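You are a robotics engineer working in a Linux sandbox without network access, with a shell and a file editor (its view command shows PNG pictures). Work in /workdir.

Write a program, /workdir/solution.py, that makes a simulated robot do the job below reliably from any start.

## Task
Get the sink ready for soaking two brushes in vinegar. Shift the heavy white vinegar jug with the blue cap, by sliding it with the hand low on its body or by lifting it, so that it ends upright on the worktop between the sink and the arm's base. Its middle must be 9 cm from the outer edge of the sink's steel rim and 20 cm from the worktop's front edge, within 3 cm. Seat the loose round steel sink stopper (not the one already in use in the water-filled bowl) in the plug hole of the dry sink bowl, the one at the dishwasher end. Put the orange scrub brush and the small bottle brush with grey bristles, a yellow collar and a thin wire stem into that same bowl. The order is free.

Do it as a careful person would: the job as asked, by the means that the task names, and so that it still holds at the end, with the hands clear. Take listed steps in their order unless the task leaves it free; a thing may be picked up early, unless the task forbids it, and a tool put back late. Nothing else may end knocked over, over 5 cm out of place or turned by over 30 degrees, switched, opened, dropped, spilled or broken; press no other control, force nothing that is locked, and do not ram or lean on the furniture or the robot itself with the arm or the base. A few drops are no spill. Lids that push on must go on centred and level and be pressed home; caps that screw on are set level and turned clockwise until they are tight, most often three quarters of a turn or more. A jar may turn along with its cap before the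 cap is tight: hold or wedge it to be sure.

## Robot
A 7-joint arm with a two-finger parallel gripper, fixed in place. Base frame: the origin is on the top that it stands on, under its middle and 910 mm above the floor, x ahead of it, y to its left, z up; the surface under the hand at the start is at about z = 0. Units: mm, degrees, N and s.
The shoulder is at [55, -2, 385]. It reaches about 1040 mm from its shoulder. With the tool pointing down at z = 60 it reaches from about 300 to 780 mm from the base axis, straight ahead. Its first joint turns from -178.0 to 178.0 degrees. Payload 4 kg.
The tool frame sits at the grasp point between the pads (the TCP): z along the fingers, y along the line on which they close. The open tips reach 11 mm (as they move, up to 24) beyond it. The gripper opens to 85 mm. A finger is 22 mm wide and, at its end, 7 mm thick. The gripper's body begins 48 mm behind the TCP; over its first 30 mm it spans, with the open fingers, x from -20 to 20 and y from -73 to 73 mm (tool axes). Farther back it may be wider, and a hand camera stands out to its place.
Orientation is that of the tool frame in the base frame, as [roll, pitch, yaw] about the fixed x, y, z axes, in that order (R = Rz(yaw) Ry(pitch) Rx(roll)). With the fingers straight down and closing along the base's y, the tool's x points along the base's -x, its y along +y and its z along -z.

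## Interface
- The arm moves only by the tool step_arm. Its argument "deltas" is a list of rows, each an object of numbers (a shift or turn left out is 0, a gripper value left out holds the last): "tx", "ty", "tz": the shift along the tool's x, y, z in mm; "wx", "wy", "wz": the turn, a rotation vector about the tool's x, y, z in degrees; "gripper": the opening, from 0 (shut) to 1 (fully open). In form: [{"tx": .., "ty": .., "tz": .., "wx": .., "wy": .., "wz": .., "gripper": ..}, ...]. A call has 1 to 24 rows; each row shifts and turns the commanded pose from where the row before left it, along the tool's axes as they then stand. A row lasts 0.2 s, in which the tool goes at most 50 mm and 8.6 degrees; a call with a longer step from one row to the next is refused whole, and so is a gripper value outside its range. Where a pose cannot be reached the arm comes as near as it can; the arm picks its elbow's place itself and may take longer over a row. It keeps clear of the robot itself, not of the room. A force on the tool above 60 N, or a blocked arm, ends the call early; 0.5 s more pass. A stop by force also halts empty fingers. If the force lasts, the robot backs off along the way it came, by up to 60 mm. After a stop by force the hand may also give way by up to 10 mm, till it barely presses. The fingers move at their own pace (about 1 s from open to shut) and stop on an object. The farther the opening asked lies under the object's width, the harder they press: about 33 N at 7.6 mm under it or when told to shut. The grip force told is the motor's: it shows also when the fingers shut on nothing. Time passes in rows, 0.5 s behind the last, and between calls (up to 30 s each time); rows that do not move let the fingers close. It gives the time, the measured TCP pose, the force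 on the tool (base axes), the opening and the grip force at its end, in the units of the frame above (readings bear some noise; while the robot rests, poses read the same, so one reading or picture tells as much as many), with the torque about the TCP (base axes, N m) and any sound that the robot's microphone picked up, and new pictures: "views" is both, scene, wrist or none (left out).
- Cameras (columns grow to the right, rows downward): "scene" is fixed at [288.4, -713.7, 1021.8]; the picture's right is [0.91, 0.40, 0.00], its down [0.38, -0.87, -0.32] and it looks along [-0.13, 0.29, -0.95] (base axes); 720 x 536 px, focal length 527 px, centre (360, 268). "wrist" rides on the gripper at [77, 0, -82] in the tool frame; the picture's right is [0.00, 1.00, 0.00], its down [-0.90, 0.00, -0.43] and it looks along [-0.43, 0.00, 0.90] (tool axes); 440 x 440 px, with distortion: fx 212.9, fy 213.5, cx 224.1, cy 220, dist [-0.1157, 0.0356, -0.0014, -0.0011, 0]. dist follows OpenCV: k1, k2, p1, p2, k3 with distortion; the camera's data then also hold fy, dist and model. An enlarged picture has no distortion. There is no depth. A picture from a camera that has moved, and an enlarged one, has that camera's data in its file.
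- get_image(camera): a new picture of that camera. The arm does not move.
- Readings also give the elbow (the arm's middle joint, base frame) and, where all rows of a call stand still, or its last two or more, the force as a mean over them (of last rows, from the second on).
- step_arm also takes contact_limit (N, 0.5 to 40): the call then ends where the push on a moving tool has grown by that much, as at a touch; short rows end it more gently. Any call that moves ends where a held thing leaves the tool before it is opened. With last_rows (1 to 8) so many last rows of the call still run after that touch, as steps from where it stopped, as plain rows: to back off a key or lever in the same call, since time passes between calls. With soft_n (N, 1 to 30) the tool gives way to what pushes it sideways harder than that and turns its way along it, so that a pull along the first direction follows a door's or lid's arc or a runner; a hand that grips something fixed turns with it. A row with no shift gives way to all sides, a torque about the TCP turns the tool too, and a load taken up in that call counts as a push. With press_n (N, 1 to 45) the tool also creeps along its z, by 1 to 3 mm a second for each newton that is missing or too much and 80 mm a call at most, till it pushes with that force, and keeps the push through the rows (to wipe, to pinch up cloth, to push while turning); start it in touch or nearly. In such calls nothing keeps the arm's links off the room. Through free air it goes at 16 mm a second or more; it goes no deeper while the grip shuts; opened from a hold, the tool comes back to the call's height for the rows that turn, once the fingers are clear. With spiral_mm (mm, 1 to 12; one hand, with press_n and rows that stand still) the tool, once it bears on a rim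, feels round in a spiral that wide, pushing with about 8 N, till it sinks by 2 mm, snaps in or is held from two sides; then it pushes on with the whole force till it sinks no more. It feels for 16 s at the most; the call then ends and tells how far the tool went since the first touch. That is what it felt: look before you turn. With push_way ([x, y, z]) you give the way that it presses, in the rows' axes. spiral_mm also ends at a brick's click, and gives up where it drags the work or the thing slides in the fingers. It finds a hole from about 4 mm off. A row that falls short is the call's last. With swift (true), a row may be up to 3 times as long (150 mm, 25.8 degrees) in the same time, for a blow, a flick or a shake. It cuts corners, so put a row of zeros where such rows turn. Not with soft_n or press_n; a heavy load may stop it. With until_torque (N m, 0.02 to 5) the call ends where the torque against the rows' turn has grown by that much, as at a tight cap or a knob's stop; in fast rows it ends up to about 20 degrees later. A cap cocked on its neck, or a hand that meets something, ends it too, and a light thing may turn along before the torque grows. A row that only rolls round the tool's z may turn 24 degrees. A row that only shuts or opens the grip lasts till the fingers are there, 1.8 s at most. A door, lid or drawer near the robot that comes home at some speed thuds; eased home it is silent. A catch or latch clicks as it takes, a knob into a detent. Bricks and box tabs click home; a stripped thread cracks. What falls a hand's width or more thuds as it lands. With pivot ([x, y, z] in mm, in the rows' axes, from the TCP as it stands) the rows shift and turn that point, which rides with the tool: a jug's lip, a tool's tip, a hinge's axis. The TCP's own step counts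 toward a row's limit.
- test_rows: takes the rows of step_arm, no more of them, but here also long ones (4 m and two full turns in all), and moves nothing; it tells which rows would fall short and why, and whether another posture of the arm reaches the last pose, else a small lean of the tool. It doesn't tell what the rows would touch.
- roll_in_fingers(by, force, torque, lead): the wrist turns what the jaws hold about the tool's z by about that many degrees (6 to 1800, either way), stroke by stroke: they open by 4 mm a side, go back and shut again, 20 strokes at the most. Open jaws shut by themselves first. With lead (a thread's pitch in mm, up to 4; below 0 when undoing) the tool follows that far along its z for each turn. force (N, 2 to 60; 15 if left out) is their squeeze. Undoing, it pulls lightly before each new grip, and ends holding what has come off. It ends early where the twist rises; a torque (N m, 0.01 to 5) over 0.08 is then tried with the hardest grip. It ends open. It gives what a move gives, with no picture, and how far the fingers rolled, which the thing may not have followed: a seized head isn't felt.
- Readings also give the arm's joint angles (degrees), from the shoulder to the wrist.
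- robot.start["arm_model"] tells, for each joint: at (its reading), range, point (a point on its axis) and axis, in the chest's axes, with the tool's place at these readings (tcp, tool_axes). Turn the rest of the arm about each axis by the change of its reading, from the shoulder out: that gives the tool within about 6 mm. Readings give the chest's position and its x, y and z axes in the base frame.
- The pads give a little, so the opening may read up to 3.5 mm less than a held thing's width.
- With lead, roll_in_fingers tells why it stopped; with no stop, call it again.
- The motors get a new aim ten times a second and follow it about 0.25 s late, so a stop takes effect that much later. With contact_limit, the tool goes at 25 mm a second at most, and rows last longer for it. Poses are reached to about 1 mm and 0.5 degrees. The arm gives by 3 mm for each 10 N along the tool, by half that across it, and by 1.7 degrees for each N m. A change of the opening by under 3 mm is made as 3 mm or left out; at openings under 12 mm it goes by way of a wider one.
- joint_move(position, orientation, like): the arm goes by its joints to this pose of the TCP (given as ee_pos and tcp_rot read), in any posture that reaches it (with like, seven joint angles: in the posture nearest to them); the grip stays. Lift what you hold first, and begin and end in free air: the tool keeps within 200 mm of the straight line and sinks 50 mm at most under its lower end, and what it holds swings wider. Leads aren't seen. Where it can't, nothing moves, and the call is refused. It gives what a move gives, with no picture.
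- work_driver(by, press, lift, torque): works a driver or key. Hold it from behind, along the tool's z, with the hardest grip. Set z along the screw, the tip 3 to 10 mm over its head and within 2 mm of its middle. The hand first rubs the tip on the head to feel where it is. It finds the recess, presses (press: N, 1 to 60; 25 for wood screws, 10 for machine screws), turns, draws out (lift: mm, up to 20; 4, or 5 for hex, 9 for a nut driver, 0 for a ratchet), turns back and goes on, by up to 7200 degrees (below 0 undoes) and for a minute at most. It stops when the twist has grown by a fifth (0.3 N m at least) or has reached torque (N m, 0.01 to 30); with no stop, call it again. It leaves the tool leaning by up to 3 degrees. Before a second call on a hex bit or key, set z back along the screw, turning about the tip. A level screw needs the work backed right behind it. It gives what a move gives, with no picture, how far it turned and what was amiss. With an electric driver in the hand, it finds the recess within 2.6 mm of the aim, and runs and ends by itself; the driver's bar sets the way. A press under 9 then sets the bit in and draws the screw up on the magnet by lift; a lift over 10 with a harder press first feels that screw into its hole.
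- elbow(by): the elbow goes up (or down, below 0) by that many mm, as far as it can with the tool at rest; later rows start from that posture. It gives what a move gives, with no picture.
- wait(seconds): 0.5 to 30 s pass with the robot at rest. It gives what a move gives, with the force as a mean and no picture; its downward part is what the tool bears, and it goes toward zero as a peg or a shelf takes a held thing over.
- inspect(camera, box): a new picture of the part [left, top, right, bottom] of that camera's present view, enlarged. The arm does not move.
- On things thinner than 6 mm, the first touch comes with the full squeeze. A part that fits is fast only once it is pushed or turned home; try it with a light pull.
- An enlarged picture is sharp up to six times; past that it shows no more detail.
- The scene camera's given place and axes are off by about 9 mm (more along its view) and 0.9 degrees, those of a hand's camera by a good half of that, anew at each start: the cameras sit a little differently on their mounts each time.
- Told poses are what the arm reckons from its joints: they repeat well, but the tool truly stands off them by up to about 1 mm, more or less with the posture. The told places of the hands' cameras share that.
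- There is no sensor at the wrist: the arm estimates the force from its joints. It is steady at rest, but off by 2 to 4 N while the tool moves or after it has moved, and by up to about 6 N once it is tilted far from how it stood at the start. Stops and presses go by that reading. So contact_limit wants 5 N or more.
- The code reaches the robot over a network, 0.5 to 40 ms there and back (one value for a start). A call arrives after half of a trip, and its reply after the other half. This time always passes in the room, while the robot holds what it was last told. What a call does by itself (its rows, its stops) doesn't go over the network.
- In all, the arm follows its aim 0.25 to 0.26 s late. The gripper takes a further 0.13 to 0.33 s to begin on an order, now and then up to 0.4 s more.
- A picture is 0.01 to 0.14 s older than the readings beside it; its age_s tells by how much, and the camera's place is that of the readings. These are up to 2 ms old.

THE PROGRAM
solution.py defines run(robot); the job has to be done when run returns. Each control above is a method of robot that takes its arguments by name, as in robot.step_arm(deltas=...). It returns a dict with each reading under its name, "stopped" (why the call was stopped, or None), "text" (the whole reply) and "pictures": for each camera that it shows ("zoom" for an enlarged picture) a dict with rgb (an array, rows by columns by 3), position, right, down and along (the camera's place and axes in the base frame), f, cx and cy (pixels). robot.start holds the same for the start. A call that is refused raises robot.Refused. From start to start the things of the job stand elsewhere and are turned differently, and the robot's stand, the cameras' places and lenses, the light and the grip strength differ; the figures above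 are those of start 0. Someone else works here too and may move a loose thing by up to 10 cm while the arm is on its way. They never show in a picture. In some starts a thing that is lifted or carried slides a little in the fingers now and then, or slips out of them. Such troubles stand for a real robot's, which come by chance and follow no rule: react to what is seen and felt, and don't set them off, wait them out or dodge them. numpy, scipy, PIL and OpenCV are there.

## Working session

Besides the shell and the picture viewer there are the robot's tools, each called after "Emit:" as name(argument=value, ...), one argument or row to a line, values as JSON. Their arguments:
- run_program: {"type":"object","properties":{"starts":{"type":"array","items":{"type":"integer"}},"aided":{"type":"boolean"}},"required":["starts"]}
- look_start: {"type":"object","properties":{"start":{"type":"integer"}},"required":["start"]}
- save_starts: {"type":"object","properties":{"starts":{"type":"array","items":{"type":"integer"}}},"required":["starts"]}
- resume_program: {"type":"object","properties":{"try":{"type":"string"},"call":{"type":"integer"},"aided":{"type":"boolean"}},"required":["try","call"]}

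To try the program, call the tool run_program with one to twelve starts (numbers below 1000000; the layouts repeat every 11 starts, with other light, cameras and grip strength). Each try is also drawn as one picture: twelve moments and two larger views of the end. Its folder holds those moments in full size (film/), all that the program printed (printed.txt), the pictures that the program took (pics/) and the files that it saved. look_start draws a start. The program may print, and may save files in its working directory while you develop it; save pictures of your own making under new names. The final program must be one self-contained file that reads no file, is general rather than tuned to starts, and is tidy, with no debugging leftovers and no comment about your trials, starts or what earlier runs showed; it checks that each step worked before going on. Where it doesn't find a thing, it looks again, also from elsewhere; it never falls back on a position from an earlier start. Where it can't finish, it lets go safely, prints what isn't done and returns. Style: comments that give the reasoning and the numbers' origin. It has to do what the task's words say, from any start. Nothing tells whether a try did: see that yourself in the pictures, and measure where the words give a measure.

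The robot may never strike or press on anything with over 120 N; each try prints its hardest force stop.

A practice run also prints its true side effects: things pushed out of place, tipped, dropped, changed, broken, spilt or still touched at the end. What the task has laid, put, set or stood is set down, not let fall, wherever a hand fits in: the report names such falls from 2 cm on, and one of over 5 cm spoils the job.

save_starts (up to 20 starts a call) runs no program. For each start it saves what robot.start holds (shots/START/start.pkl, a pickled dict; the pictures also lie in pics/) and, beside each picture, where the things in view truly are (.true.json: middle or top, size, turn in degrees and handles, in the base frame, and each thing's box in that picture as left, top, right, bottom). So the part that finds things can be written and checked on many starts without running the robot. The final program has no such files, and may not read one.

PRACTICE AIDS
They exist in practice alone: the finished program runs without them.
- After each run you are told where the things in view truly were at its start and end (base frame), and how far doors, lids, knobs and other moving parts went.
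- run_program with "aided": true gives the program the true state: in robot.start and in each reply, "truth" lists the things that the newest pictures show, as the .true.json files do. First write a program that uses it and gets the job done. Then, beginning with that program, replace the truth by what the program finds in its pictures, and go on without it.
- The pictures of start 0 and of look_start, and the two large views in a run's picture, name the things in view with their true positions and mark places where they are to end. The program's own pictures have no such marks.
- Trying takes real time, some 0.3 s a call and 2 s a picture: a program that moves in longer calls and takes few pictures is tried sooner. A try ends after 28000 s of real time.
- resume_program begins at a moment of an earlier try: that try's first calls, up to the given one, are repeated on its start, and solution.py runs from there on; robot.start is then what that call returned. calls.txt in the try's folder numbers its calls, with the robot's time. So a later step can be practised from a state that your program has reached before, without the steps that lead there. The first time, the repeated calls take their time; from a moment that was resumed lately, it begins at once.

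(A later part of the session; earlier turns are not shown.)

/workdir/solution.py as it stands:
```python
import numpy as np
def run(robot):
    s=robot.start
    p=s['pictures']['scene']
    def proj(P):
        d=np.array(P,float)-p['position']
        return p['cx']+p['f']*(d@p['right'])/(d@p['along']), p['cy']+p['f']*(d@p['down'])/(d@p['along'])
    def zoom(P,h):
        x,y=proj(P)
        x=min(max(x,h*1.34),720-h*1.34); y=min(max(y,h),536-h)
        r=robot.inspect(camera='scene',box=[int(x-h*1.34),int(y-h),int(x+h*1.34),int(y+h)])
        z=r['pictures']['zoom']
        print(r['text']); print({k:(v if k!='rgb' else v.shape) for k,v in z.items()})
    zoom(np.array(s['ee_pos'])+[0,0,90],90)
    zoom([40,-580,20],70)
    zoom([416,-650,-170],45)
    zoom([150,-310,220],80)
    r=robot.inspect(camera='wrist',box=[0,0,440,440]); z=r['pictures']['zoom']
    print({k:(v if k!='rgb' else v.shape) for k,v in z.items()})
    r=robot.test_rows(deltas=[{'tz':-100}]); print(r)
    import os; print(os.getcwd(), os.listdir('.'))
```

Emit:
run_program(
  starts=[6,4,3],
)

```text
start 6: the program ran to its end; ended at 0 s after 6 calls; force stops 0; side effects: none; picture: runs/003_start6/film.png
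truly, at the start (base frame, mm): cleaning vinegar jug middle [148.0, -310.0, 157.0], turned -44.0 degrees; sink-side worktop top [293.0, -364.0, 0.0], turned 135.0 degrees; sink stopper middle [187.0, -531.0, 14.0], turned 81.0 degrees; right plug hole top [416.0, -650.0, -176.0], turned 135.0 degrees; bottle brush middle [45.0, -542.0, 15.0], turned 126.0 degrees; right sink bowl top [411.0, -672.0, -159.0], turned 135.0 degrees; scrub brush middle [25.0, -584.0, 27.0], turned 135.0 degrees; rinse aid cap middle [-36.0, -573.0, 121.0], turned 135.0 degrees; spray bottle trigger middle [-278.0, -236.0, 225.0], turned to -0.0 degrees (shut 0.0, open 20.0); rinse aid bottle middle [-36.0, -573.0, 72.0], turned 135.0 degrees; vinegar jug cap middle [135.0, -292.0, 309.0], turned -44.0 degrees; spray bottle middle [-304.0, -262.0, 135.0], turned -135.0 degrees; dish brush middle [11.0, -680.0, 123.0], turned -45.0 degrees; golf ball middle [8.0, -617.0, 39.0], turned 135.0 degrees; sink caddy middle [-5.0, -610.0, 48.0], turned 135.0 degrees; caddy drip tray middle [-4.0, -608.0, 2.0], turned 135.0 degrees
truly, at the end (base frame, mm): cleaning vinegar jug middle [148.0, -310.0, 157.0], turned -44.0 degrees; sink-side worktop top [293.0, -364.0, 0.0], turned 135.0 degrees; sink stopper middle [187.0, -531.0, 14.0], turned 81.0 degrees; right plug hole top [416.0, -650.0, -176.0], turned 135.0 degrees; bottle brush middle [45.0, -542.0, 15.0], turned 126.0 degrees; right sink bowl top [411.0, -672.0, -159.0], turned 135.0 degrees; scrub brush middle [25.0, -584.0, 27.0], turned 135.0 degrees; rinse aid cap middle [-36.0, -573.0, 121.0], turned 135.0 degrees; spray bottle trigger middle [-278.0, -236.0, 225.0], turned to -0.0 degrees (shut 0.0, open 20.0); rinse aid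 bottle middle [-36.0, -573.0, 72.0], turned 135.0 degrees; vinegar jug cap middle [135.0, -292.0, 309.0], turned -44.0 degrees; spray bottle middle [-304.0, -262.0, 135.0], turned -135.0 degrees; dish brush middle [11.0, -680.0, 123.0], turned -45.0 degrees; golf ball middle [8.0, -617.0, 39.0], turned 135.0 degrees; sink caddy middle [-5.0, -610.0, 48.0], turned 135.0 degrees; caddy drip tray middle [-4.0, -608.0, 2.0], turned 135.0 degrees
truly, parts that move: spray bottle trigger turns from 0 (shut) to 20 (open) degrees: -0 at the start, -0 to -0 on the way, -0 at the end
2.98 times; it has an f, cx and cy of its own
{'position': array([ 326.6, -125.1,  997.1]), 'right': array([-0.8601,  0.5102,  0.    ]), 'down': array([ 0.4662,  0.7859, -0.4062]), 'along': array([-0.2072, -0.3493, -0.9138]), 'f': 1976.1, 'cx': -275.8, 'cy': 798.0, 'age_s': 0.049, 'rgb': (536, 720, 3)}
3.83 times; it has an f, cx and cy of its own
{'position': array([ 326.6, -125.1,  997.1]), 'right': array([-0.8601,  0.5102,  0.    ]), 'down': array([ 0.4662,  0.7859, -0.4062]), 'along': array([-0.2072, -0.3493, -0.9138]), 'f': 2540.7, 'cx': 329.4, 'cy': 486.2, 'age_s': 0.032, 'rgb': (536, 720, 3)}
5.95 times; it has an f, cx and cy of its own
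{'position': array([ 326.6, -125.1,  997.1]), 'right': array([-0.8601,  0.5102,  0.    ]), 'down': array([ 0.4662,  0.7859, -0.4062]), 'along': array([-0.2072, -0.3493, -0.9138]), 'f': 3948.8, 'cx': 1469.8, 'cy': -59.3, 'age_s': 0.039, 'rgb': (536, 720, 3)}
3.35 times; it has an f, cx and cy of its own
{'position': array([ 326.6, -125.1,  997.1]), 'right': array([-0.8601,  0.5102,  0.    ]), 'down': array([ 0.4662,  0.7859, -0.4062]), 'along': array([-0.2072, -0.3493, -0.9138]), 'f': 2222.3, 'cx': 204.3, 'cy': 30.2, 'age_s': 0.035, 'rgb': (536, 720, 3)}
{'position': array([-218.7, -436.6,  385. ]), 'right': array([0.001, 1.   , 0.   ]), 'down': array([ 0.9032, -0.001 ,  0.4292]), 'along': array([ 4.292e-01, -4.000e-04, -9.032e-01]), 'f': 193.8, 'cx': 223.3, 'cy': 218.7, 'age_s': 0.053, 'rgb': (440, 440, 3)}
{'stopped': None, 'text': 'every row is in reach', 'every row is in reach': '', 'pictures': {}}
/workdir/runs/003_start6 ['.link', 'solution.py', 'printed.txt', 'pics']

start 4: the program ran to its end; ended at 0 s after 6 calls; force stops 0; side effects: none; picture: runs/003_start4/film.png
truly, at the start (base frame, mm): cleaning vinegar jug middle [135.0, -292.0, 157.0], turned 130.0 degrees; sink-side worktop top [293.0, -364.0, 0.0], turned 135.0 degrees; sink stopper middle [194.0, -522.0, 14.0], turned 37.0 degrees; right plug hole top [416.0, -650.0, -176.0], turned 135.0 degrees; bottle brush middle [45.0, -542.0, 15.0], turned 126.0 degrees; right sink bowl top [411.0, -672.0, -159.0], turned 135.0 degrees; scrub brush middle [25.0, -584.0, 27.0], turned 135.0 degrees; vinegar jug cap middle [145.0, -311.0, 309.0], turned 130.0 degrees; big plastic cup middle [280.0, -175.0, 142.0], turned 180.0 degrees; big plastic cup middle [280.0, -175.0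, 122.0], turned 112.0 degrees; pull-down spray head middle [401.0, -726.0, 198.0], slid to -0.0 (shut 0.0, open 60.0); big plastic cup middle [280.0, -175.0, 103.0], turned 135.0 degrees; crumpled plastic wrap middle [101.0, -476.0, 19.0]
truly, at the end (base frame, mm): cleaning vinegar jug middle [135.0, -292.0, 157.0], turned 130.0 degrees; sink-side worktop top [293.0, -364.0, 0.0], turned 135.0 degrees; sink stopper middle [194.0, -522.0, 14.0], turned 37.0 degrees; right plug hole top [416.0, -650.0, -176.0], turned 135.0 degrees; bottle brush middle [45.0, -542.0, 15.0], turned 126.0 degrees; right sink bowl top [411.0, -672.0, -159.0], turned 135.0 degrees; scrub brush middle [25.0, -584.0, 27.0], turned 135.0 degrees; vinegar jug cap middle [145.0, -311.0, 309.0], turned 130.0 degrees; big plastic cup middle [280.0, -175.0, 142.0], turned 180.0 degrees; big plastic cup middle [280.0, -175.0, 122.0], turned 112.0 degrees; pull-down spray head middle [401.0, -726.0, 198.0], slid to -0.0 (shut 0.0, open 60.0); big plastic cup middle [280.0, -175.0, 103.0], turned 135.0 degrees; crumpled plastic wrap middle [101.0, -476.0, 19.0]
truly, parts that move: pull-down spray head slides from 0 (shut) to 60 (open) mm: -0 at the start, -0 to -0 on the way, -0 at the end
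2.98 times; it has an f, cx and cy of its own
{'position': array([ 246.7, -743.2, 1376.3]), 'right': array([0.9954, 0.0955, 0.    ]), 'down': array([ 0.0909, -0.9474, -0.307 ]), 'along': array([-0.0293,  0.3056, -0.9517]), 'f': 2192.6, 'cx': 75.6, 'cy': 279.9, 'age_s': 0.022, 'rgb': (536, 720, 3)}
3.83 times; it has an f, cx and cy of its own
{'position': array([ 246.7, -743.2, 1376.3]), 'right': array([0.9954, 0.0955, 0.    ]), 'down': array([ 0.0909, -0.9474, -0.307 ]), 'along': array([-0.0293,  0.3056, -0.9517]), 'f': 2819.1, 'cx': 760.1, 'cy': -237.4, 'age_s': 0.019, 'rgb': (536, 720, 3)}
5.96 times; it has an f, cx and cy of its own
{'position': array([ 246.7, -743.2, 1376.3]), 'right': array([0.9954, 0.0955, 0.    ]), 'down': array([ 0.0909, -0.9474, -0.307 ]), 'along': array([-0.0293,  0.3056, -0.9517]), 'f': 4385.2, 'cx': -158.1, 'cy': -905.2, 'age_s': 0.016, 'rgb': (536, 720, 3)}
3.35 times; it has an f, cx and cy of its own
{'position': array([ 246.7, -743.2, 1376.3]), 'right': array([0.9954, 0.0955, 0.    ]), 'down': array([ 0.0909, -0.9474, -0.307 ]), 'along': array([-0.0293,  0.3056, -0.9517]), 'f': 2466.7, 'cx': 470.5, 'cy': 398.6, 'age_s': 0.023, 'rgb': (536, 720, 3)}
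{'position': array([ 270. , -417.2,  405.9]), 'right': array([-2.e-03,  1.e+00,  4.e-04]), 'down': array([0.9026, 0.0017, 0.4306]), 'along': array([ 0.4306,  0.0012, -0.9026]), 'f': 193.8, 'cx': 223.3, 'cy': 218.7, 'age_s': 0.044, 'rgb': (440, 440, 3)}
{'stopped': None, 'text': 'every row is in reach', 'every row is in reach': '', 'pictures': {}}
/workdir/runs/003_start4 ['.link', 'solution.py', 'printed.txt', 'pics']

start 3: the program ran to its end; ended at 0 s after 6 calls; force stops 0; side effects: none; picture: runs/003_start3/film.png
truly, at the start (base frame, mm): cleaning vinegar jug middle [169.0, -321.0, 157.0], turned 31.0 degrees; sink-side worktop top [293.0, -364.0, 0.0], turned 135.0 degrees; sink stopper middle [139.0, -603.0, 14.0], turned 135.0 degrees; right plug hole top [416.0, -650.0, -176.0], turned 135.0 degrees; bottle brush middle [45.0, -542.0, 15.0], turned 126.0 degrees; right sink bowl top [411.0, -672.0, -159.0], turned 135.0 degrees; scrub brush middle [25.0, -584.0, 27.0], turned 135.0 degrees; big plastic cup middle [280.0, -175.0, 142.0], turned 180.0 degrees; big plastic cup middle [280.0, -175.0, 122.0], turned 112.0 degrees; big plastic cup middle [280.0, -175.0, 103.0], turned 135.0 degrees; vinegar jug cap middle [149.0, -328.0, 309.0], turned 31.0 degrees
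truly, at the end (base frame, mm): cleaning vinegar jug middle [169.0, -321.0, 157.0], turned 31.0 degrees; sink-side worktop top [293.0, -364.0, 0.0], turned 135.0 degrees; sink stopper middle [139.0, -603.0, 14.0], turned 135.0 degrees; right plug hole top [416.0, -650.0, -176.0], turned 135.0 degrees; bottle brush middle [45.0, -542.0, 15.0], turned 126.0 degrees; right sink bowl top [411.0, -672.0, -159.0], turned 135.0 degrees; scrub brush middle [25.0, -584.0, 27.0], turned 135.0 degrees; big plastic cup middle [280.0, -175.0, 142.0], turned 180.0 degrees; big plastic cup middle [280.0, -175.0, 122.0], turned 112.0 degrees; big plastic cup middle [280.0, -175.0, 103.0], turned 135.0 degrees; vinegar jug cap middle [149.0, -328.0, 309.0], turned 31.0 degrees
2.98 times; it has an f, cx and cy of its own
{'position': array([ 555.8, -640.6,  971.6]), 'right': array([0.4834, 0.8754, 0.    ]), 'down': array([ 0.8031, -0.4435, -0.398 ]), 'along': array([-0.3484,  0.1924, -0.9174]), 'f': 1311.5, 'cx': -314.5, 'cy': 348.4, 'age_s': 0.099, 'rgb': (536, 720, 3)}
3.83 times; it has an f, cx and cy of its own
{'position': array([ 555.8, -640.6,  971.6]), 'right': array([0.4834, 0.8754, 0.    ]), 'down': array([ 0.8031, -0.4435, -0.398 ]), 'along': array([-0.3484,  0.1924, -0.9174]), 'f': 1686.2, 'cx': 673.9, 'cy': 367.5, 'age_s': 0.102, 'rgb': (536, 720, 3)}
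5.96 times; it has an f, cx and cy of its own
{'position': array([ 555.8, -640.6,  971.6]), 'right': array([0.4834, 0.8754, 0.    ]), 'down': array([ 0.8031, -0.4435, -0.398 ]), 'along': array([-0.3484,  0.1924, -0.9174]), 'f': 2623.0, 'cx': 544.6, 'cy': -559.8, 'age_s': 0.116, 'rgb': (536, 720, 3)}
3.35 times; it has an f, cx and cy of its own
{'position': array([ 555.8, -640.6,  971.6]), 'right': array([0.4834, 0.8754, 0.    ]), 'down': array([ 0.8031, -0.4435, -0.398 ]), 'along': array([-0.3484,  0.1924, -0.9174]), 'f': 1474.9, 'cx': 207.6, 'cy': 556.0, 'age_s': 0.086, 'rgb': (536, 720, 3)}
{'position': array([ 389. , -228. ,  413.1]), 'right': array([-1.2e-03,  1.0e+00,  4.0e-04]), 'down': array([9.029e-01, 9.000e-04, 4.299e-01]), 'along': array([ 4.299e-01,  9.000e-04, -9.029e-01]), 'f': 193.8, 'cx': 223.3, 'cy': 218.7, 'age_s': 0.109, 'rgb': (440, 440, 3)}
{'stopped': None, 'text': 'every row is in reach', 'every row is in reach': '', 'pictures': {}}
/workdir/runs/003_start3 ['.link', 'solution.py', 'printed.txt', 'pics']
```

```bash
cd /workdir; ls runs/003_start6/pics; cat > mont.py <<'E'
import sys
from PIL import Image
out=sys.argv[1]; cols=int(sys.argv[2]); fs=sys.argv[3:]
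ims=[Image.open(f).convert('RGB') for f in fs]
w=max(i.width for i in ims); h=max(i.height for i in ims)
rows=(len(ims)+cols-1)//cols
m=Image.new('RGB',(w*cols,h*rows))
for k,i in enumerate(ims): m.paste(i,((k%cols)*w,(k//cols)*h))
m.save(out)
E
python3 mont.py pics/a.png 2 $(ls runs/003_start6/pics/*zoom*.png | head -4);python3 mont.py pics/b.png 2 $(ls runs/003_start4/pics/*zoom*.png | head -2) $(ls runs/003_start3/pics/*zoom*.png | sed -n '1p;4p')
```

```text
000_scene.json
000_scene.png
000_wrist.json
000_wrist.png
001_zoom.json
001_zoom.png
002_zoom.json
002_zoom.png
003_zoom.json
003_zoom.png
004_zoom.json
004_zoom.png
005_zoom.json
005_zoom.png
```

View /workdir/pics/a.png

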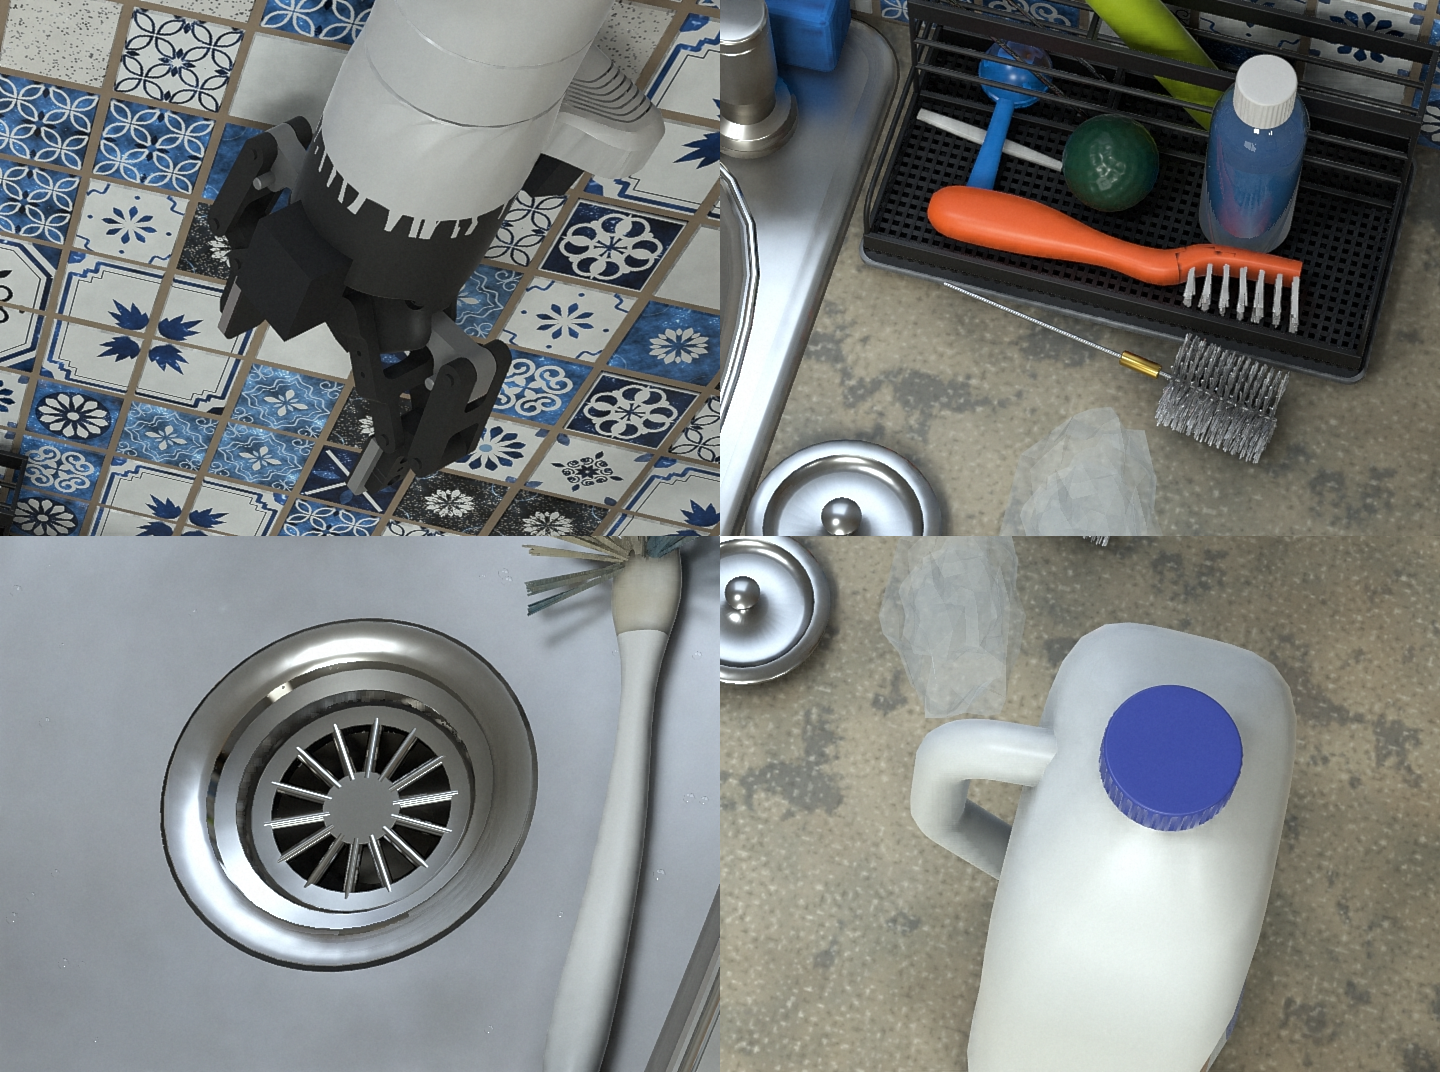

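View /workdir/pics/b.png

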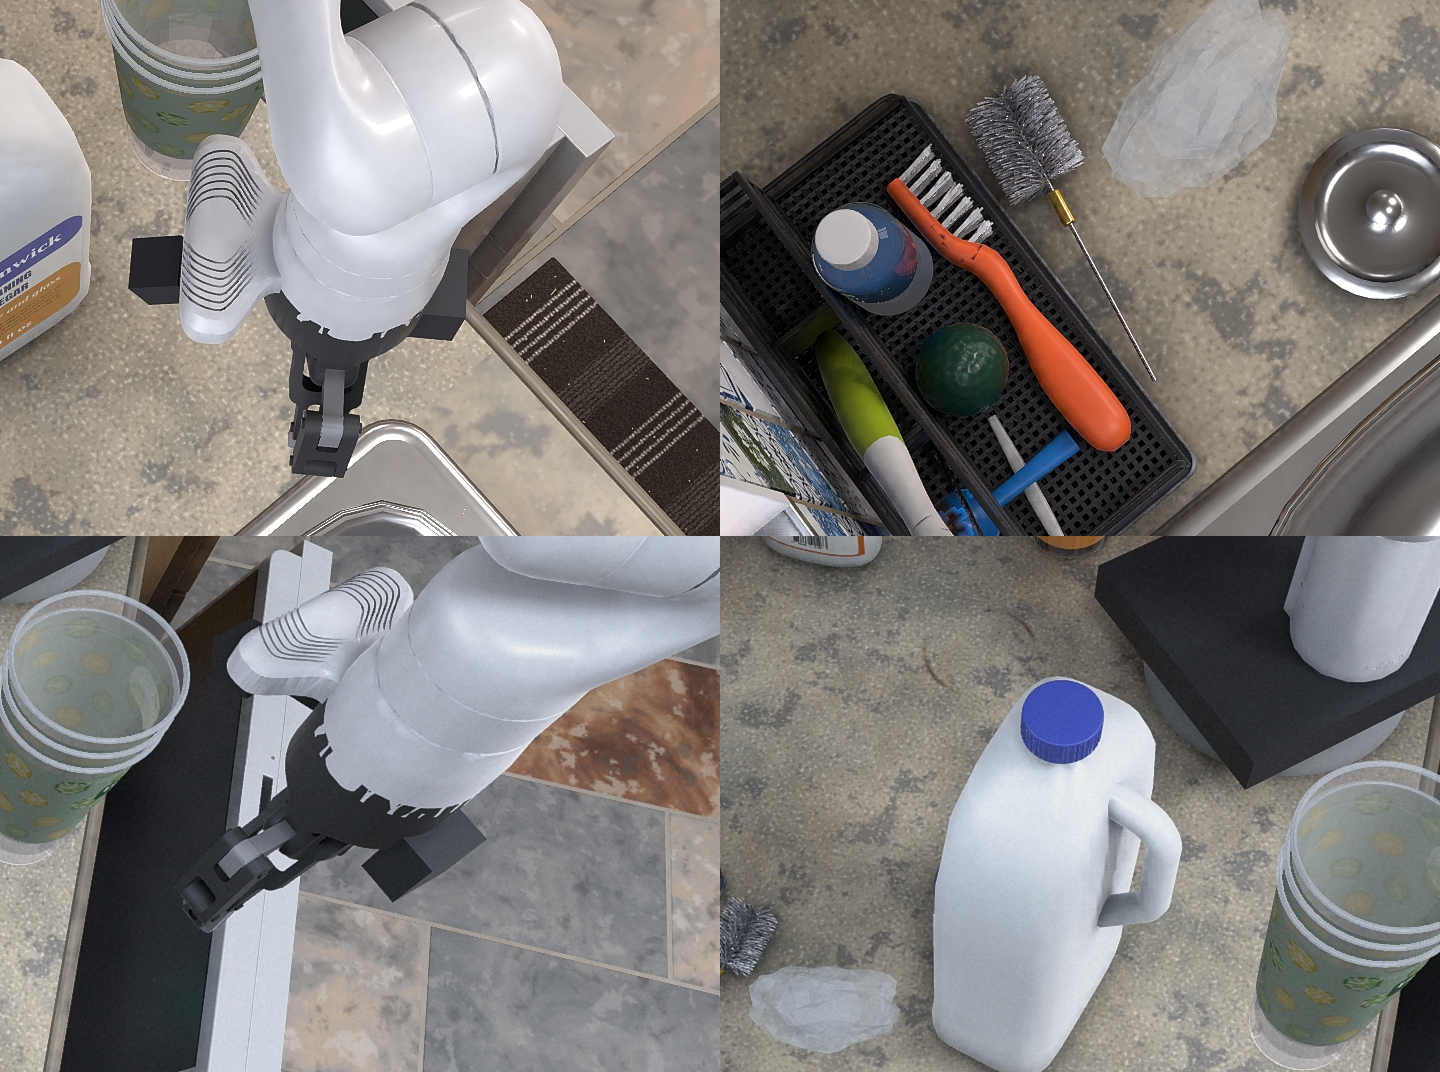

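```bash
cd /workdir; mkdir -p dev; cat > dev/kin.py <<'E'
import numpy as np, cv2
from scipy.spatial.transform import Rotation as Rot
def unit(v):
    v=np.asarray(v,float); return v/np.linalg.norm(v)
def rpy(r): return Rot.from_euler('xyz',r,degrees=True).as_matrix()
def to_rpy(R): return [float(a) for a in Rot.from_matrix(R).as_euler('xyz',degrees=True)]
def turn(axis,deg): return Rot.from_rotvec(unit(axis)*np.radians(deg)).as_matrix()
def heading(d): return np.array([np.cos(np.radians(d)),np.sin(np.radians(d)),0.])
def tool(xdir,lean=0,roll=0):
    """x toward heading xdir; lean>0 points the fingers toward +x (camera on top)."""
    x=heading(xdir); z=np.array([0,0,-1.]); R=np.column_stack([x,np.cross(z,x),z])
    return R@turn([0,1,0],lean)@turn([1,0,0],roll)
def K(u,v,z=0): return np.array([(u+v)*.70711,(v-u)*.70711,z])
def UV(p): return np.array([(p[0]-p[1])*.70711,(p[0]+p[1])*.70711,p[2]])
class Chain:
    def __init__(s,start):
        m=start['arm_model']; o=np.array(start['chest position'])
        s.at=np.array(m['at']); s.range=np.array(m['range']); s.pt=np.array(m['point'])+o
        s.ax=np.array([unit(a) for a in m['axis']]); s.tcp=np.array(m['tcp'])+o; s.R=np.array(m['tool_axes']).T
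    def fk(s,q):
        R=np.eye(3); t=np.zeros(3); P=[];A=[]
        for p,a,d in zip(s.pt,s.ax,np.asarray(q)-s.at):
            P.append(R@p+t);A.append(R@a)
            r=cv2.Rodrigues(a*np.radians(d))[0]
            t=t+R@(p-r@p); R=R@r
        return R@s.tcp+t,R@s.R,np.array(P),np.array(A)
    def ik(s,pos,rot,q0,q3=0,n=100):
        q=np.array(q0,float)
        for _ in range(n):
            p,R,P,A=s.fk(q)
            e=np.r_[pos-p,200*cv2.Rodrigues(rot@R.T)[0].ravel(),100*np.radians(q3-q[2])]
            if np.linalg.norm(e)<.05: break
            J=np.vstack([np.cross(A,p-P).T,200*A.T,[0,0,100,0,0,0,0]])
            d=np.degrees(np.linalg.solve(J.T@J+25*np.eye(7),J.T@e))
            q+=d*min(1,15/abs(d).max())
        return q,np.linalg.norm(e)
class Arm:
    def __init__(s,robot):
        s.robot=robot; s.take(robot.start); s.chain=Chain(robot.start)
    def take(s,r):
        s.r=r; s.pos=np.array(r['ee_pos']); s.rot=rpy(r['tcp_rot']); s.q=np.array(r['joint angles']); return r
    def show(s,tag=''):
        r=s.r
        print(tag,'t',r['clock'],'uvz',UV(s.pos).round(1),'q',s.q,'elb',UV(r['elbow']).round(),'F',r['ft_force'],'T',r['torque'],'g',r['grip_width'],r['gripper_force'],r['stopped'])
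    def move(s,pos=None,rot=None,step=35,ang=7,grip=None,**kw):
        pos=s.pos if pos is None else np.asarray(pos,float); rot=s.rot if rot is None else rot
        w=Rot.from_matrix(s.rot.T@rot).as_rotvec(degrees=True)
        n=max(1,int(np.ceil(max(np.linalg.norm(pos-s.pos)/step,np.linalg.norm(w)/ang))))
        rows=[];R=s.rot;d=(pos-s.pos)/n;dR=Rot.from_rotvec(w/n,degrees=True).as_matrix()
        for i in range(n):
            row=dict(zip(('tx','ty','tz','wx','wy','wz'),map(float,np.r_[R.T@d,w/n])))
            if grip is not None: row['gripper']=grip/85
            rows.append(row);R=R@dR
        for i in range(0,n,24):
            s.take(s.robot.step_arm(deltas=rows[i:i+24],**kw))
            if s.r['stopped']: break
        s.err=(s.pos-pos).round(1),round(np.degrees(Rot.from_matrix(s.rot.T@rot).magnitude()),2)
        return s.r
    def grip(s,w): return s.take(s.robot.step_arm(deltas=[{'gripper':w/85}]))
    def zoom(s,box=(0,0,440,440),cam='wrist'): return s.robot.inspect(camera=cam,box=[int(b) for b in box])['pictures']['zoom']
E
cat > dev/e1.py <<'E'
def run(robot):
    a=Arm(robot); a.show()
    a.move(K(400,-200,420)); a.show(a.err)
    a.move(K(420,-120,430),tool(-45)); a.show(a.err); print(a.r['text'])
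    a.zoom()
    for xd,ln in [(-45,25),(-45,60),(-90,25),(-135,25),(-135,70),(-180,70),(-180,25),(0,25)]:
        a.move(K(420,-120,430),tool(xd,ln)); a.show(a.err); a.zoom()
E
cat dev/kin.py dev/e1.py > solution.py
```

```text
(no output)
```

Emit:
run_program(
  starts=[8],
)

```text
start 8: the program ran to its end; ended at 24 s after 19 calls; force stops 0; side effects: none; picture: runs/004_start8/film.png
truly, at the start (base frame, mm): cleaning vinegar jug middle [154.0, -299.0, 157.0], turned 133.0 degrees; sink-side worktop top [293.0, -364.0, 0.0], turned 135.0 degrees; sink stopper middle [139.0, -603.0, 14.0], turned 135.0 degrees; right plug hole top [416.0, -650.0, -176.0], turned 135.0 degrees; bottle brush middle [45.0, -542.0, 15.0], turned 126.0 degrees; right sink bowl top [411.0, -672.0, -159.0], turned 135.0 degrees; scrub brush middle [25.0, -584.0, 27.0], turned 135.0 degrees; vinegar jug cap middle [165.0, -318.0, 309.0], turned 133.0 degrees; rinse aid cap middle [-36.0, -573.0, 121.0], turned 135.0 degrees; dish brush middle [11.0, -680.0, 123.0], turned -45.0 degrees; rinse aid bottle middle [-36.0, -573.0, 72.0], turned 135.0 degrees; crumpled plastic wrap middle [101.0, -476.0, 19.0]; golf ball middle [8.0, -617.0, 39.0], turned 135.0 degrees; sink caddy middle [-5.0, -610.0, 48.0], turned 135.0 degrees; straw brush middle [33.0, -721.0, 89.0], turned -47.0 degrees; spout brush middle [69.0, -731.0, 106.0], turned -47.0 degrees
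truly, at the end (base frame, mm): cleaning vinegar jug middle [154.0, -299.0, 157.0], turned 133.0 degrees; sink-side worktop top [293.0, -364.0, 0.0], turned 135.0 degrees; sink stopper middle [139.0, -603.0, 14.0], turned 135.0 degrees; right plug hole top [416.0, -650.0, -176.0], turned 135.0 degrees; bottle brush middle [45.0, -542.0, 15.0], turned 126.0 degrees; right sink bowl top [411.0, -672.0, -159.0], turned 135.0 degrees; scrub brush middle [25.0, -584.0, 27.0], turned 135.0 degrees; vinegar jug cap middle [165.0, -318.0, 309.0], turned 133.0 degrees; big plastic cup middle [280.0, -175.0, 142.0], turned 180.0 degrees; big plastic cup middle [280.0, -175.0, 122.0], turned 112.0 degrees; big plastic cup middle [280.0, -175.0, 103.0], turned 135.0 degrees; crumpled plastic wrap middle [101.0, -476.0, 19.0]; rinse aid cap middle [-36.0, -573.0, 121.0], turned 135.0 degrees
(array([0.1, 0.1, 0.5]), np.float64(0.22)) t 1.4 uvz [ 400.  -199.9  420.5] q [ -76.8   16.8    3.2   83.8   -0.8   79.3 -100. ] elb [143. -26. 788.] F [-0.8, -1.3, 0.9] T [0.23, -0.21, 0.08] g 85.0 0.1 None
(array([-0.4, -0.6, -0.2]), np.float64(0.33)) t 6.0 uvz [ 420.1 -120.7  429.8] q [-85.3  15.7 -22.6  85.1   6.2  80.7  17.5] elb [123. -34. 791.] F [-1.0, -0.1, 0.2] T [0.02, -0.08, 0.24] g 85.0 0.0 None
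clock: 6.0
ee_pos: [211.7, -382.4, 429.8]
tcp_rot: [179.9, 0.3, -44.9]
ft_force: [-1.0, -0.1, 0.2]
torque: [0.02, -0.08, 0.24]
grip_width: 85.0
gripper_force: 0.0
joint angles: [-85.3, 15.7, -22.6, 85.1, 6.2, 80.7, 17.5]
elbow: [63.1, -110.9, 791.0]
joints allow a turn about the tool's z of: [200.0, -210.0]
chest position: [0.1, 0.0, 384.9]
chest axes: [[1.0, 0.0, 0.0], [0.0, 1.0, 0.0], [0.0, 0.0, 1.0]]
(array([0.4, 0.4, 0.2]), np.float64(0.54)) t 7.4 uvz [ 420.  -119.4  430.2] q [-98.5  -0.2 -19.6 107.9 -17.6  52.3  41.8] elb [ 36.  42. 806.] F [-0.8, -0.1, 1.1] T [-0.13, -0.04, 0.03] g 85.0 0.0 None
(array([-0.1,  0.2,  0.4]), np.float64(0.2)) t 9.4 uvz [ 419.7 -119.9  430.4] q [-101.4   -3.9    0.   138.2  -88.1   46.4  124.3] elb [ 22.  63. 805.] F [0.3, 0.7, 1.5] T [0.13, 0.33, -0.04] g 85.0 0.1 None
(array([ 0.6, -1.1, -0.2]), np.float64(0.28)) t 12.5 uvz [ 421.2 -120.4  429.8] q [-163.3  -20.7  -78.9  106.6  -20.2   53.5   -0.7] elb [107. 183. 776.] F [-2.8, 0.3, 2.7] T [-0.03, -0.29, 0.28] g 85.0 0.1 None
(array([0.2, 2.3, 0.7]), np.float64(1.08)) t 16.0 uvz [ 418.5 -118.2  430.7] q [-175.2  -36.3  -84.6   95.4  -18.9   69.7  -45.5] elb [198. 245. 720.] F [-1.2, -1.5, -0.5] T [0.22, -0.04, -0.03] g 85.0 0.1 None
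(array([-0.6, -1.4,  0.1]), np.float64(0.79)) t 17.9 uvz [ 420.5 -121.4  430.1] q [-162.2  -71.7  -76.7  108.7  -12.6   48.4  -60.5] elb [217. 404. 511.] F [-1.4, 0.3, 1.0] T [0.17, -0.11, 0.31] g 85.0 0.1 None
(array([ 1.1, -1.6, -0.2]), np.float64(23.03)) t 19.6 uvz [ 421.9 -120.4  429.8] q [-175.4  -67.8  -89.5   89.1    1.    73.6  -82.8] elb [288. 349. 538.] F [-1.2, -1.0, 2.3] T [0.26, -0.4, 0.11] g 85.0 0.1 None
(array([ 1.1, -1.5, -0.2]), np.float64(50.26)) t 20.4 uvz [ 421.8 -120.3  429.8] q [-175.4  -67.8  -89.5   89.2    0.9   73.6  -82.7] elb [288. 349. 538.] F [-1.2, -1.3, 2.3] T [0.27, -0.4, 0.08] g 85.0 0.1 None
(array([ 0.8, -1. , -0.5]), np.float64(67.11)) t 23.9 uvz [ 421.2 -120.1  429.5] q [-106.2  -11.9  -43.7  126.7   24.4   21.8  -18.3] elb [ -8. 118. 796.] F [-0.9, -0.7, 3.3] T [0.37, -0.01, 0.28] g 85.0 0.0 None
```

```bash
cd /workdir; python3 mont.py pics/a.png 3 $(ls runs/004_start8/pics/*zoom*.png); cat runs/004_start8/calls.txt | cut -c1-150 | head; cat runs/004_start8/printed.txt | head -3
```

```text
1 1.4 s step_arm
2 6.0 s step_arm
3 6.0 s inspect
4 7.4 s step_arm
5 7.4 s inspect
6 9.4 s step_arm
7 9.5 s inspect
8 12.5 s step_arm
9 12.5 s inspect
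10 16.0 s step_arm
 t 0.0 uvz [ 372.2 -287.9  330.8] q [-87.6  25.    3.9  88.6  -1.8  66.5 -88.3] elb [170. -82. 766.] F [0.0, 0.0, 0.0] T [0.0, 0.0, 0.0] g 85.0 0.0 None
(array([0.1, 0.1, 0.5]), np.float64(0.22)) t 1.4 uvz [ 400.  -199.9  420.5] q [ -76.8   16.8    3.2   83.8   -0.8   79.3 -100. ] elb [143. -26. 788.] F [-0.8, -1.3, 0.9] T [0.23, -0.21, 0.08] g 85.0 0.1 None
(array([-0.4, -0.6, -0.2]), np.float64(0.33)) t 6.0 uvz [ 420.1 -120.7  429.8] q [-85.3  15.7 -22.6  85.1   6.2  80.7  17.5] elb [123. -34. 791.] F [-1.0, -0.1, 0.2] T [0.02, -0.08, 0.24] g 85.0 0.0 None
```

View /workdir/pics/a.png

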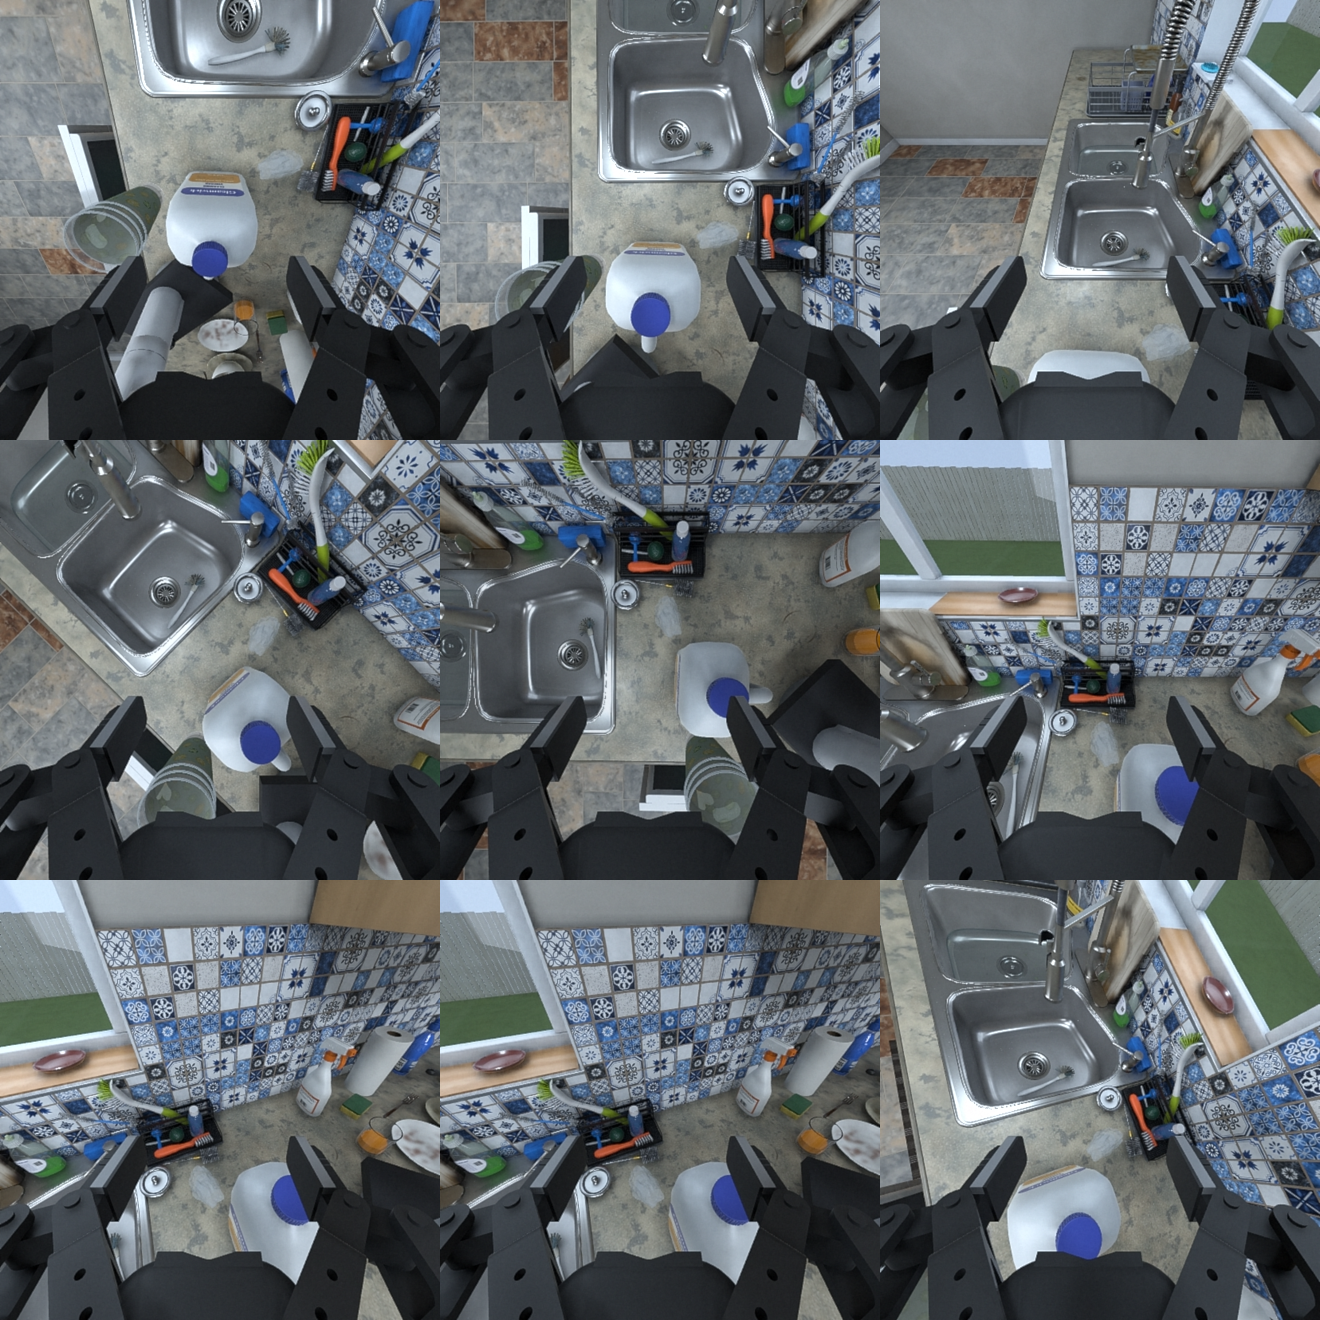

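```bash
cd /workdir; cat > dev/tools.py <<'E'
import sys; sys.path.insert(0,'/workdir/dev')
import json,glob,pickle,numpy as np,cv2
from kin import *
np.set_printoptions(suppress=True,precision=1,linewidth=160)
def load(f):
    d=json.load(open(f[:-4]+'.json')); d={k:(np.array(v) if isinstance(v,list) else v) for k,v in d.items()}
    d['rgb']=cv2.imread(f)[...,::-1].copy(); return d
def ray(p,x,y): return unit(p['along']+p['right']*(x-p['cx'])/p['f']+p['down']*(y-p['cy'])/p['f'])
def hit(p,x,y,z=0):
    d=ray(p,x,y); return p['position']+d*(z-p['position'][2])/d[2]
def hitv(p,x,y,v):
    d=UV(ray(p,x,y));o=UV(p['position']); return o+d*(v-o[1])/d[1]
def tri(*obs):
    A=np.zeros((3,3));b=np.zeros(3)
    for p,x,y in obs:
        d=ray(p,x,y);M=np.eye(3)-np.outer(d,d);A+=M;b+=M@p['position']
    return np.linalg.solve(A,b)
def start(i): return pickle.load(open(f'/workdir/shots/{i}/start.pkl','rb'))
def save(f,rgb): cv2.imwrite(f,np.ascontiguousarray(rgb[...,::-1]) if rgb.ndim==3 else rgb)
E
cat > dev/t1.py <<'E'
from tools import *
P=[load(f) for f in sorted(glob.glob('/workdir/runs/004_start8/pics/*zoom.png'))]
S=[start(i)['pictures']['scene'] for i in range(12)]
print('wall foot',UV(hit(P[4],750-440,532-440)),UV(hit(P[5],1180-880,677-440)))
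print('cabinet corner at wall',hitv(P[6],311,922-880,-495), 'window corner',hitv(P[5],1078-880,615-440,-495))
print('spray tip',UV(tri((P[1],712-440,58),(P[3],129,512-440),(P[4],488-440,623-440),(P[8],1054-880,994-880))))
print('spray top',UV(tri((P[2],1150-880,138),(P[8],1060-880,935-880))))
print('hose end',UV(tri((P[2],1160-880,100),(S[5],890-720,355),(S[2],235,963-536))))
print('cab front low', UV(tri((S[4],152,57),(S[7],800-720,594-536))))
print('cab in 4', [UV(hit(S[4],x,y,z)) for x,y in [(143,72),(0,160)] for z in (450,500,550)])
print('front edge',UV(hit(P[1],570-440,50)),UV(hit(P[1],569-440,200)))
print('rim',UV(hit(P[1],596-440,100)),UV(hit(P[1],680-440,182)),'inner',UV(hit(P[1],608-440,100)),UV(hit(P[1],680-440,173)),UV(hit(P[1],680-440,38)))
print('green brush top',UV(tri((P[3],318,462-440),(P[4],575-440,458-440),(P[2],1300-880,238))))
print('soap disp', UV(tri((P[0],400,50),(P[3],245,518-440),(P[4],583-440,543-440))), UV(tri((P[0],368,36),(P[3],222,521-440),(P[4],560-440,565-440))))
print('base corner',UV(tri((S[1],468,172),(S[2],476,755-536),(S[8],382,187))),UV(tri((S[1],399,122),(S[2],447,686-536),(S[8],321,124))))
E
cd dev; python3 t1.py
```

```text
wall foot [ 188.6 -502.5    0. ] [ 145. -497.    0.]
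cabinet corner at wall [  81.2 -495.   500. ] window corner [ 480.8 -495.   252.5]
spray tip [ 768.4 -217.   159.9]
spray top [ 788.7 -225.1  278.1]
hose end [ 803.5 -243.9  356.2]
cab front low [ 412.6 -292.2  918.5]
cab in 4 [array([  40.1, -213.5,  450. ]), array([  75.7, -220.9,  500. ]), array([ 111.3, -228.3,  550. ]), array([  30.2, -446. ,  450. ]), array([  66.3, -440.9,  500. ]), array([ 102.5, -435.8,  550. ])]
front edge [921.3 137.    0. ] [506.4 143.4   0. ]
rim [782.5  66.1   0. ] [ 553.8 -164.7    0. ] inner [782.1  32.8   0. ] [ 578.6 -164.8    0. ] [ 950.9 -167.5    0. ]
green brush top [ 548.8 -447.1  251.9]
soap disp [ 595.4 -375.4  153.4] [ 597.8 -301.6  212.4]
base corner [300.3 -22.6 307.3] [  77.9 -149.1  158.9]
```

```bash
cd /workdir; cat >> dev/kin.py <<'E'
    def plan(s,pos,rot,q3=0):
        az=np.degrees(np.arctan2(pos[1],pos[0]-60)); xd=np.degrees(np.arctan2(rot[1,0],rot[0,0]))
        q7=((az-xd)*-1+180)%360-180
        return s.chain.ik(np.asarray(pos,float),rot,[az,35,q3,80,0,55,q7],q3)
    def go(s,pos,rot,q3=0):
        q,e=s.plan(pos,rot,q3)
        s.take(s.robot.joint_move(position=[float(x) for x in pos],orientation=to_rpy(rot),like=[float(x) for x in q]))
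        s.err=(s.pos-pos).round(1),round(np.degrees(Rot.from_matrix(s.rot.T@rot).magnitude()),2),q.round()
        return s.r
    def wait(s,t=.5): return s.take(s.robot.wait(seconds=t))
    def scene(s,P,h=60):
        p=s.robot.start['pictures']['scene']; d=np.array(P,float)-p['position']
        x,y=p['cx']+p['f']*(d@p['right'])/(d@p['along']), p['cy']+p['f']*(d@p['down'])/(d@p['along'])
        x=min(max(x,h*1.34),720-h*1.34); y=min(max(y,h),536-h)
        return s.zoom([x-h*1.34,y-h,x+h*1.34,y+h],'scene')
E
cat > dev/e2.py <<'E'
def run(robot):
    a=Arm(robot); a.show()
    T={t['name']:t for t in robot.start['truth']}
    cap=np.array(T['vinegar jug cap']['centre']); mid=np.array(T['cleaning vinegar jug']['centre'])
    a.move(K(400,-200,420)); a.show(a.err)
    R=tool(-60)
    a.go([cap[0],cap[1],400],R); a.show(a.err); a.zoom()
    a.move([cap[0],cap[1],316],step=20,contact_limit=10); a.show(a.err); a.zoom()
    a.grip(0); a.show(); a.zoom(); a.wait(); a.show()
    for k in range(6):
        a.take(robot.step_arm(deltas=[{'tz':-2.5}]*2)); a.wait(); a.show('lift')
    a.scene(mid,80); a.zoom()
    d=np.array([283,-368,0])-(cap+mid)/2; d[2]=0
    a.move(a.pos+d,step=10); a.show(a.err); a.wait(); a.show(); a.scene(mid+d,80)
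    for k in range(6):
        a.take(robot.step_arm(deltas=[{'tz':2.5}]*2)); a.wait(); a.show('down')
    a.grip(85); a.show(); a.move(a.pos+[0,0,80]); a.show(); a.zoom()
E
cat dev/kin.py dev/e2.py > solution.py
```

```text
(no output)
```

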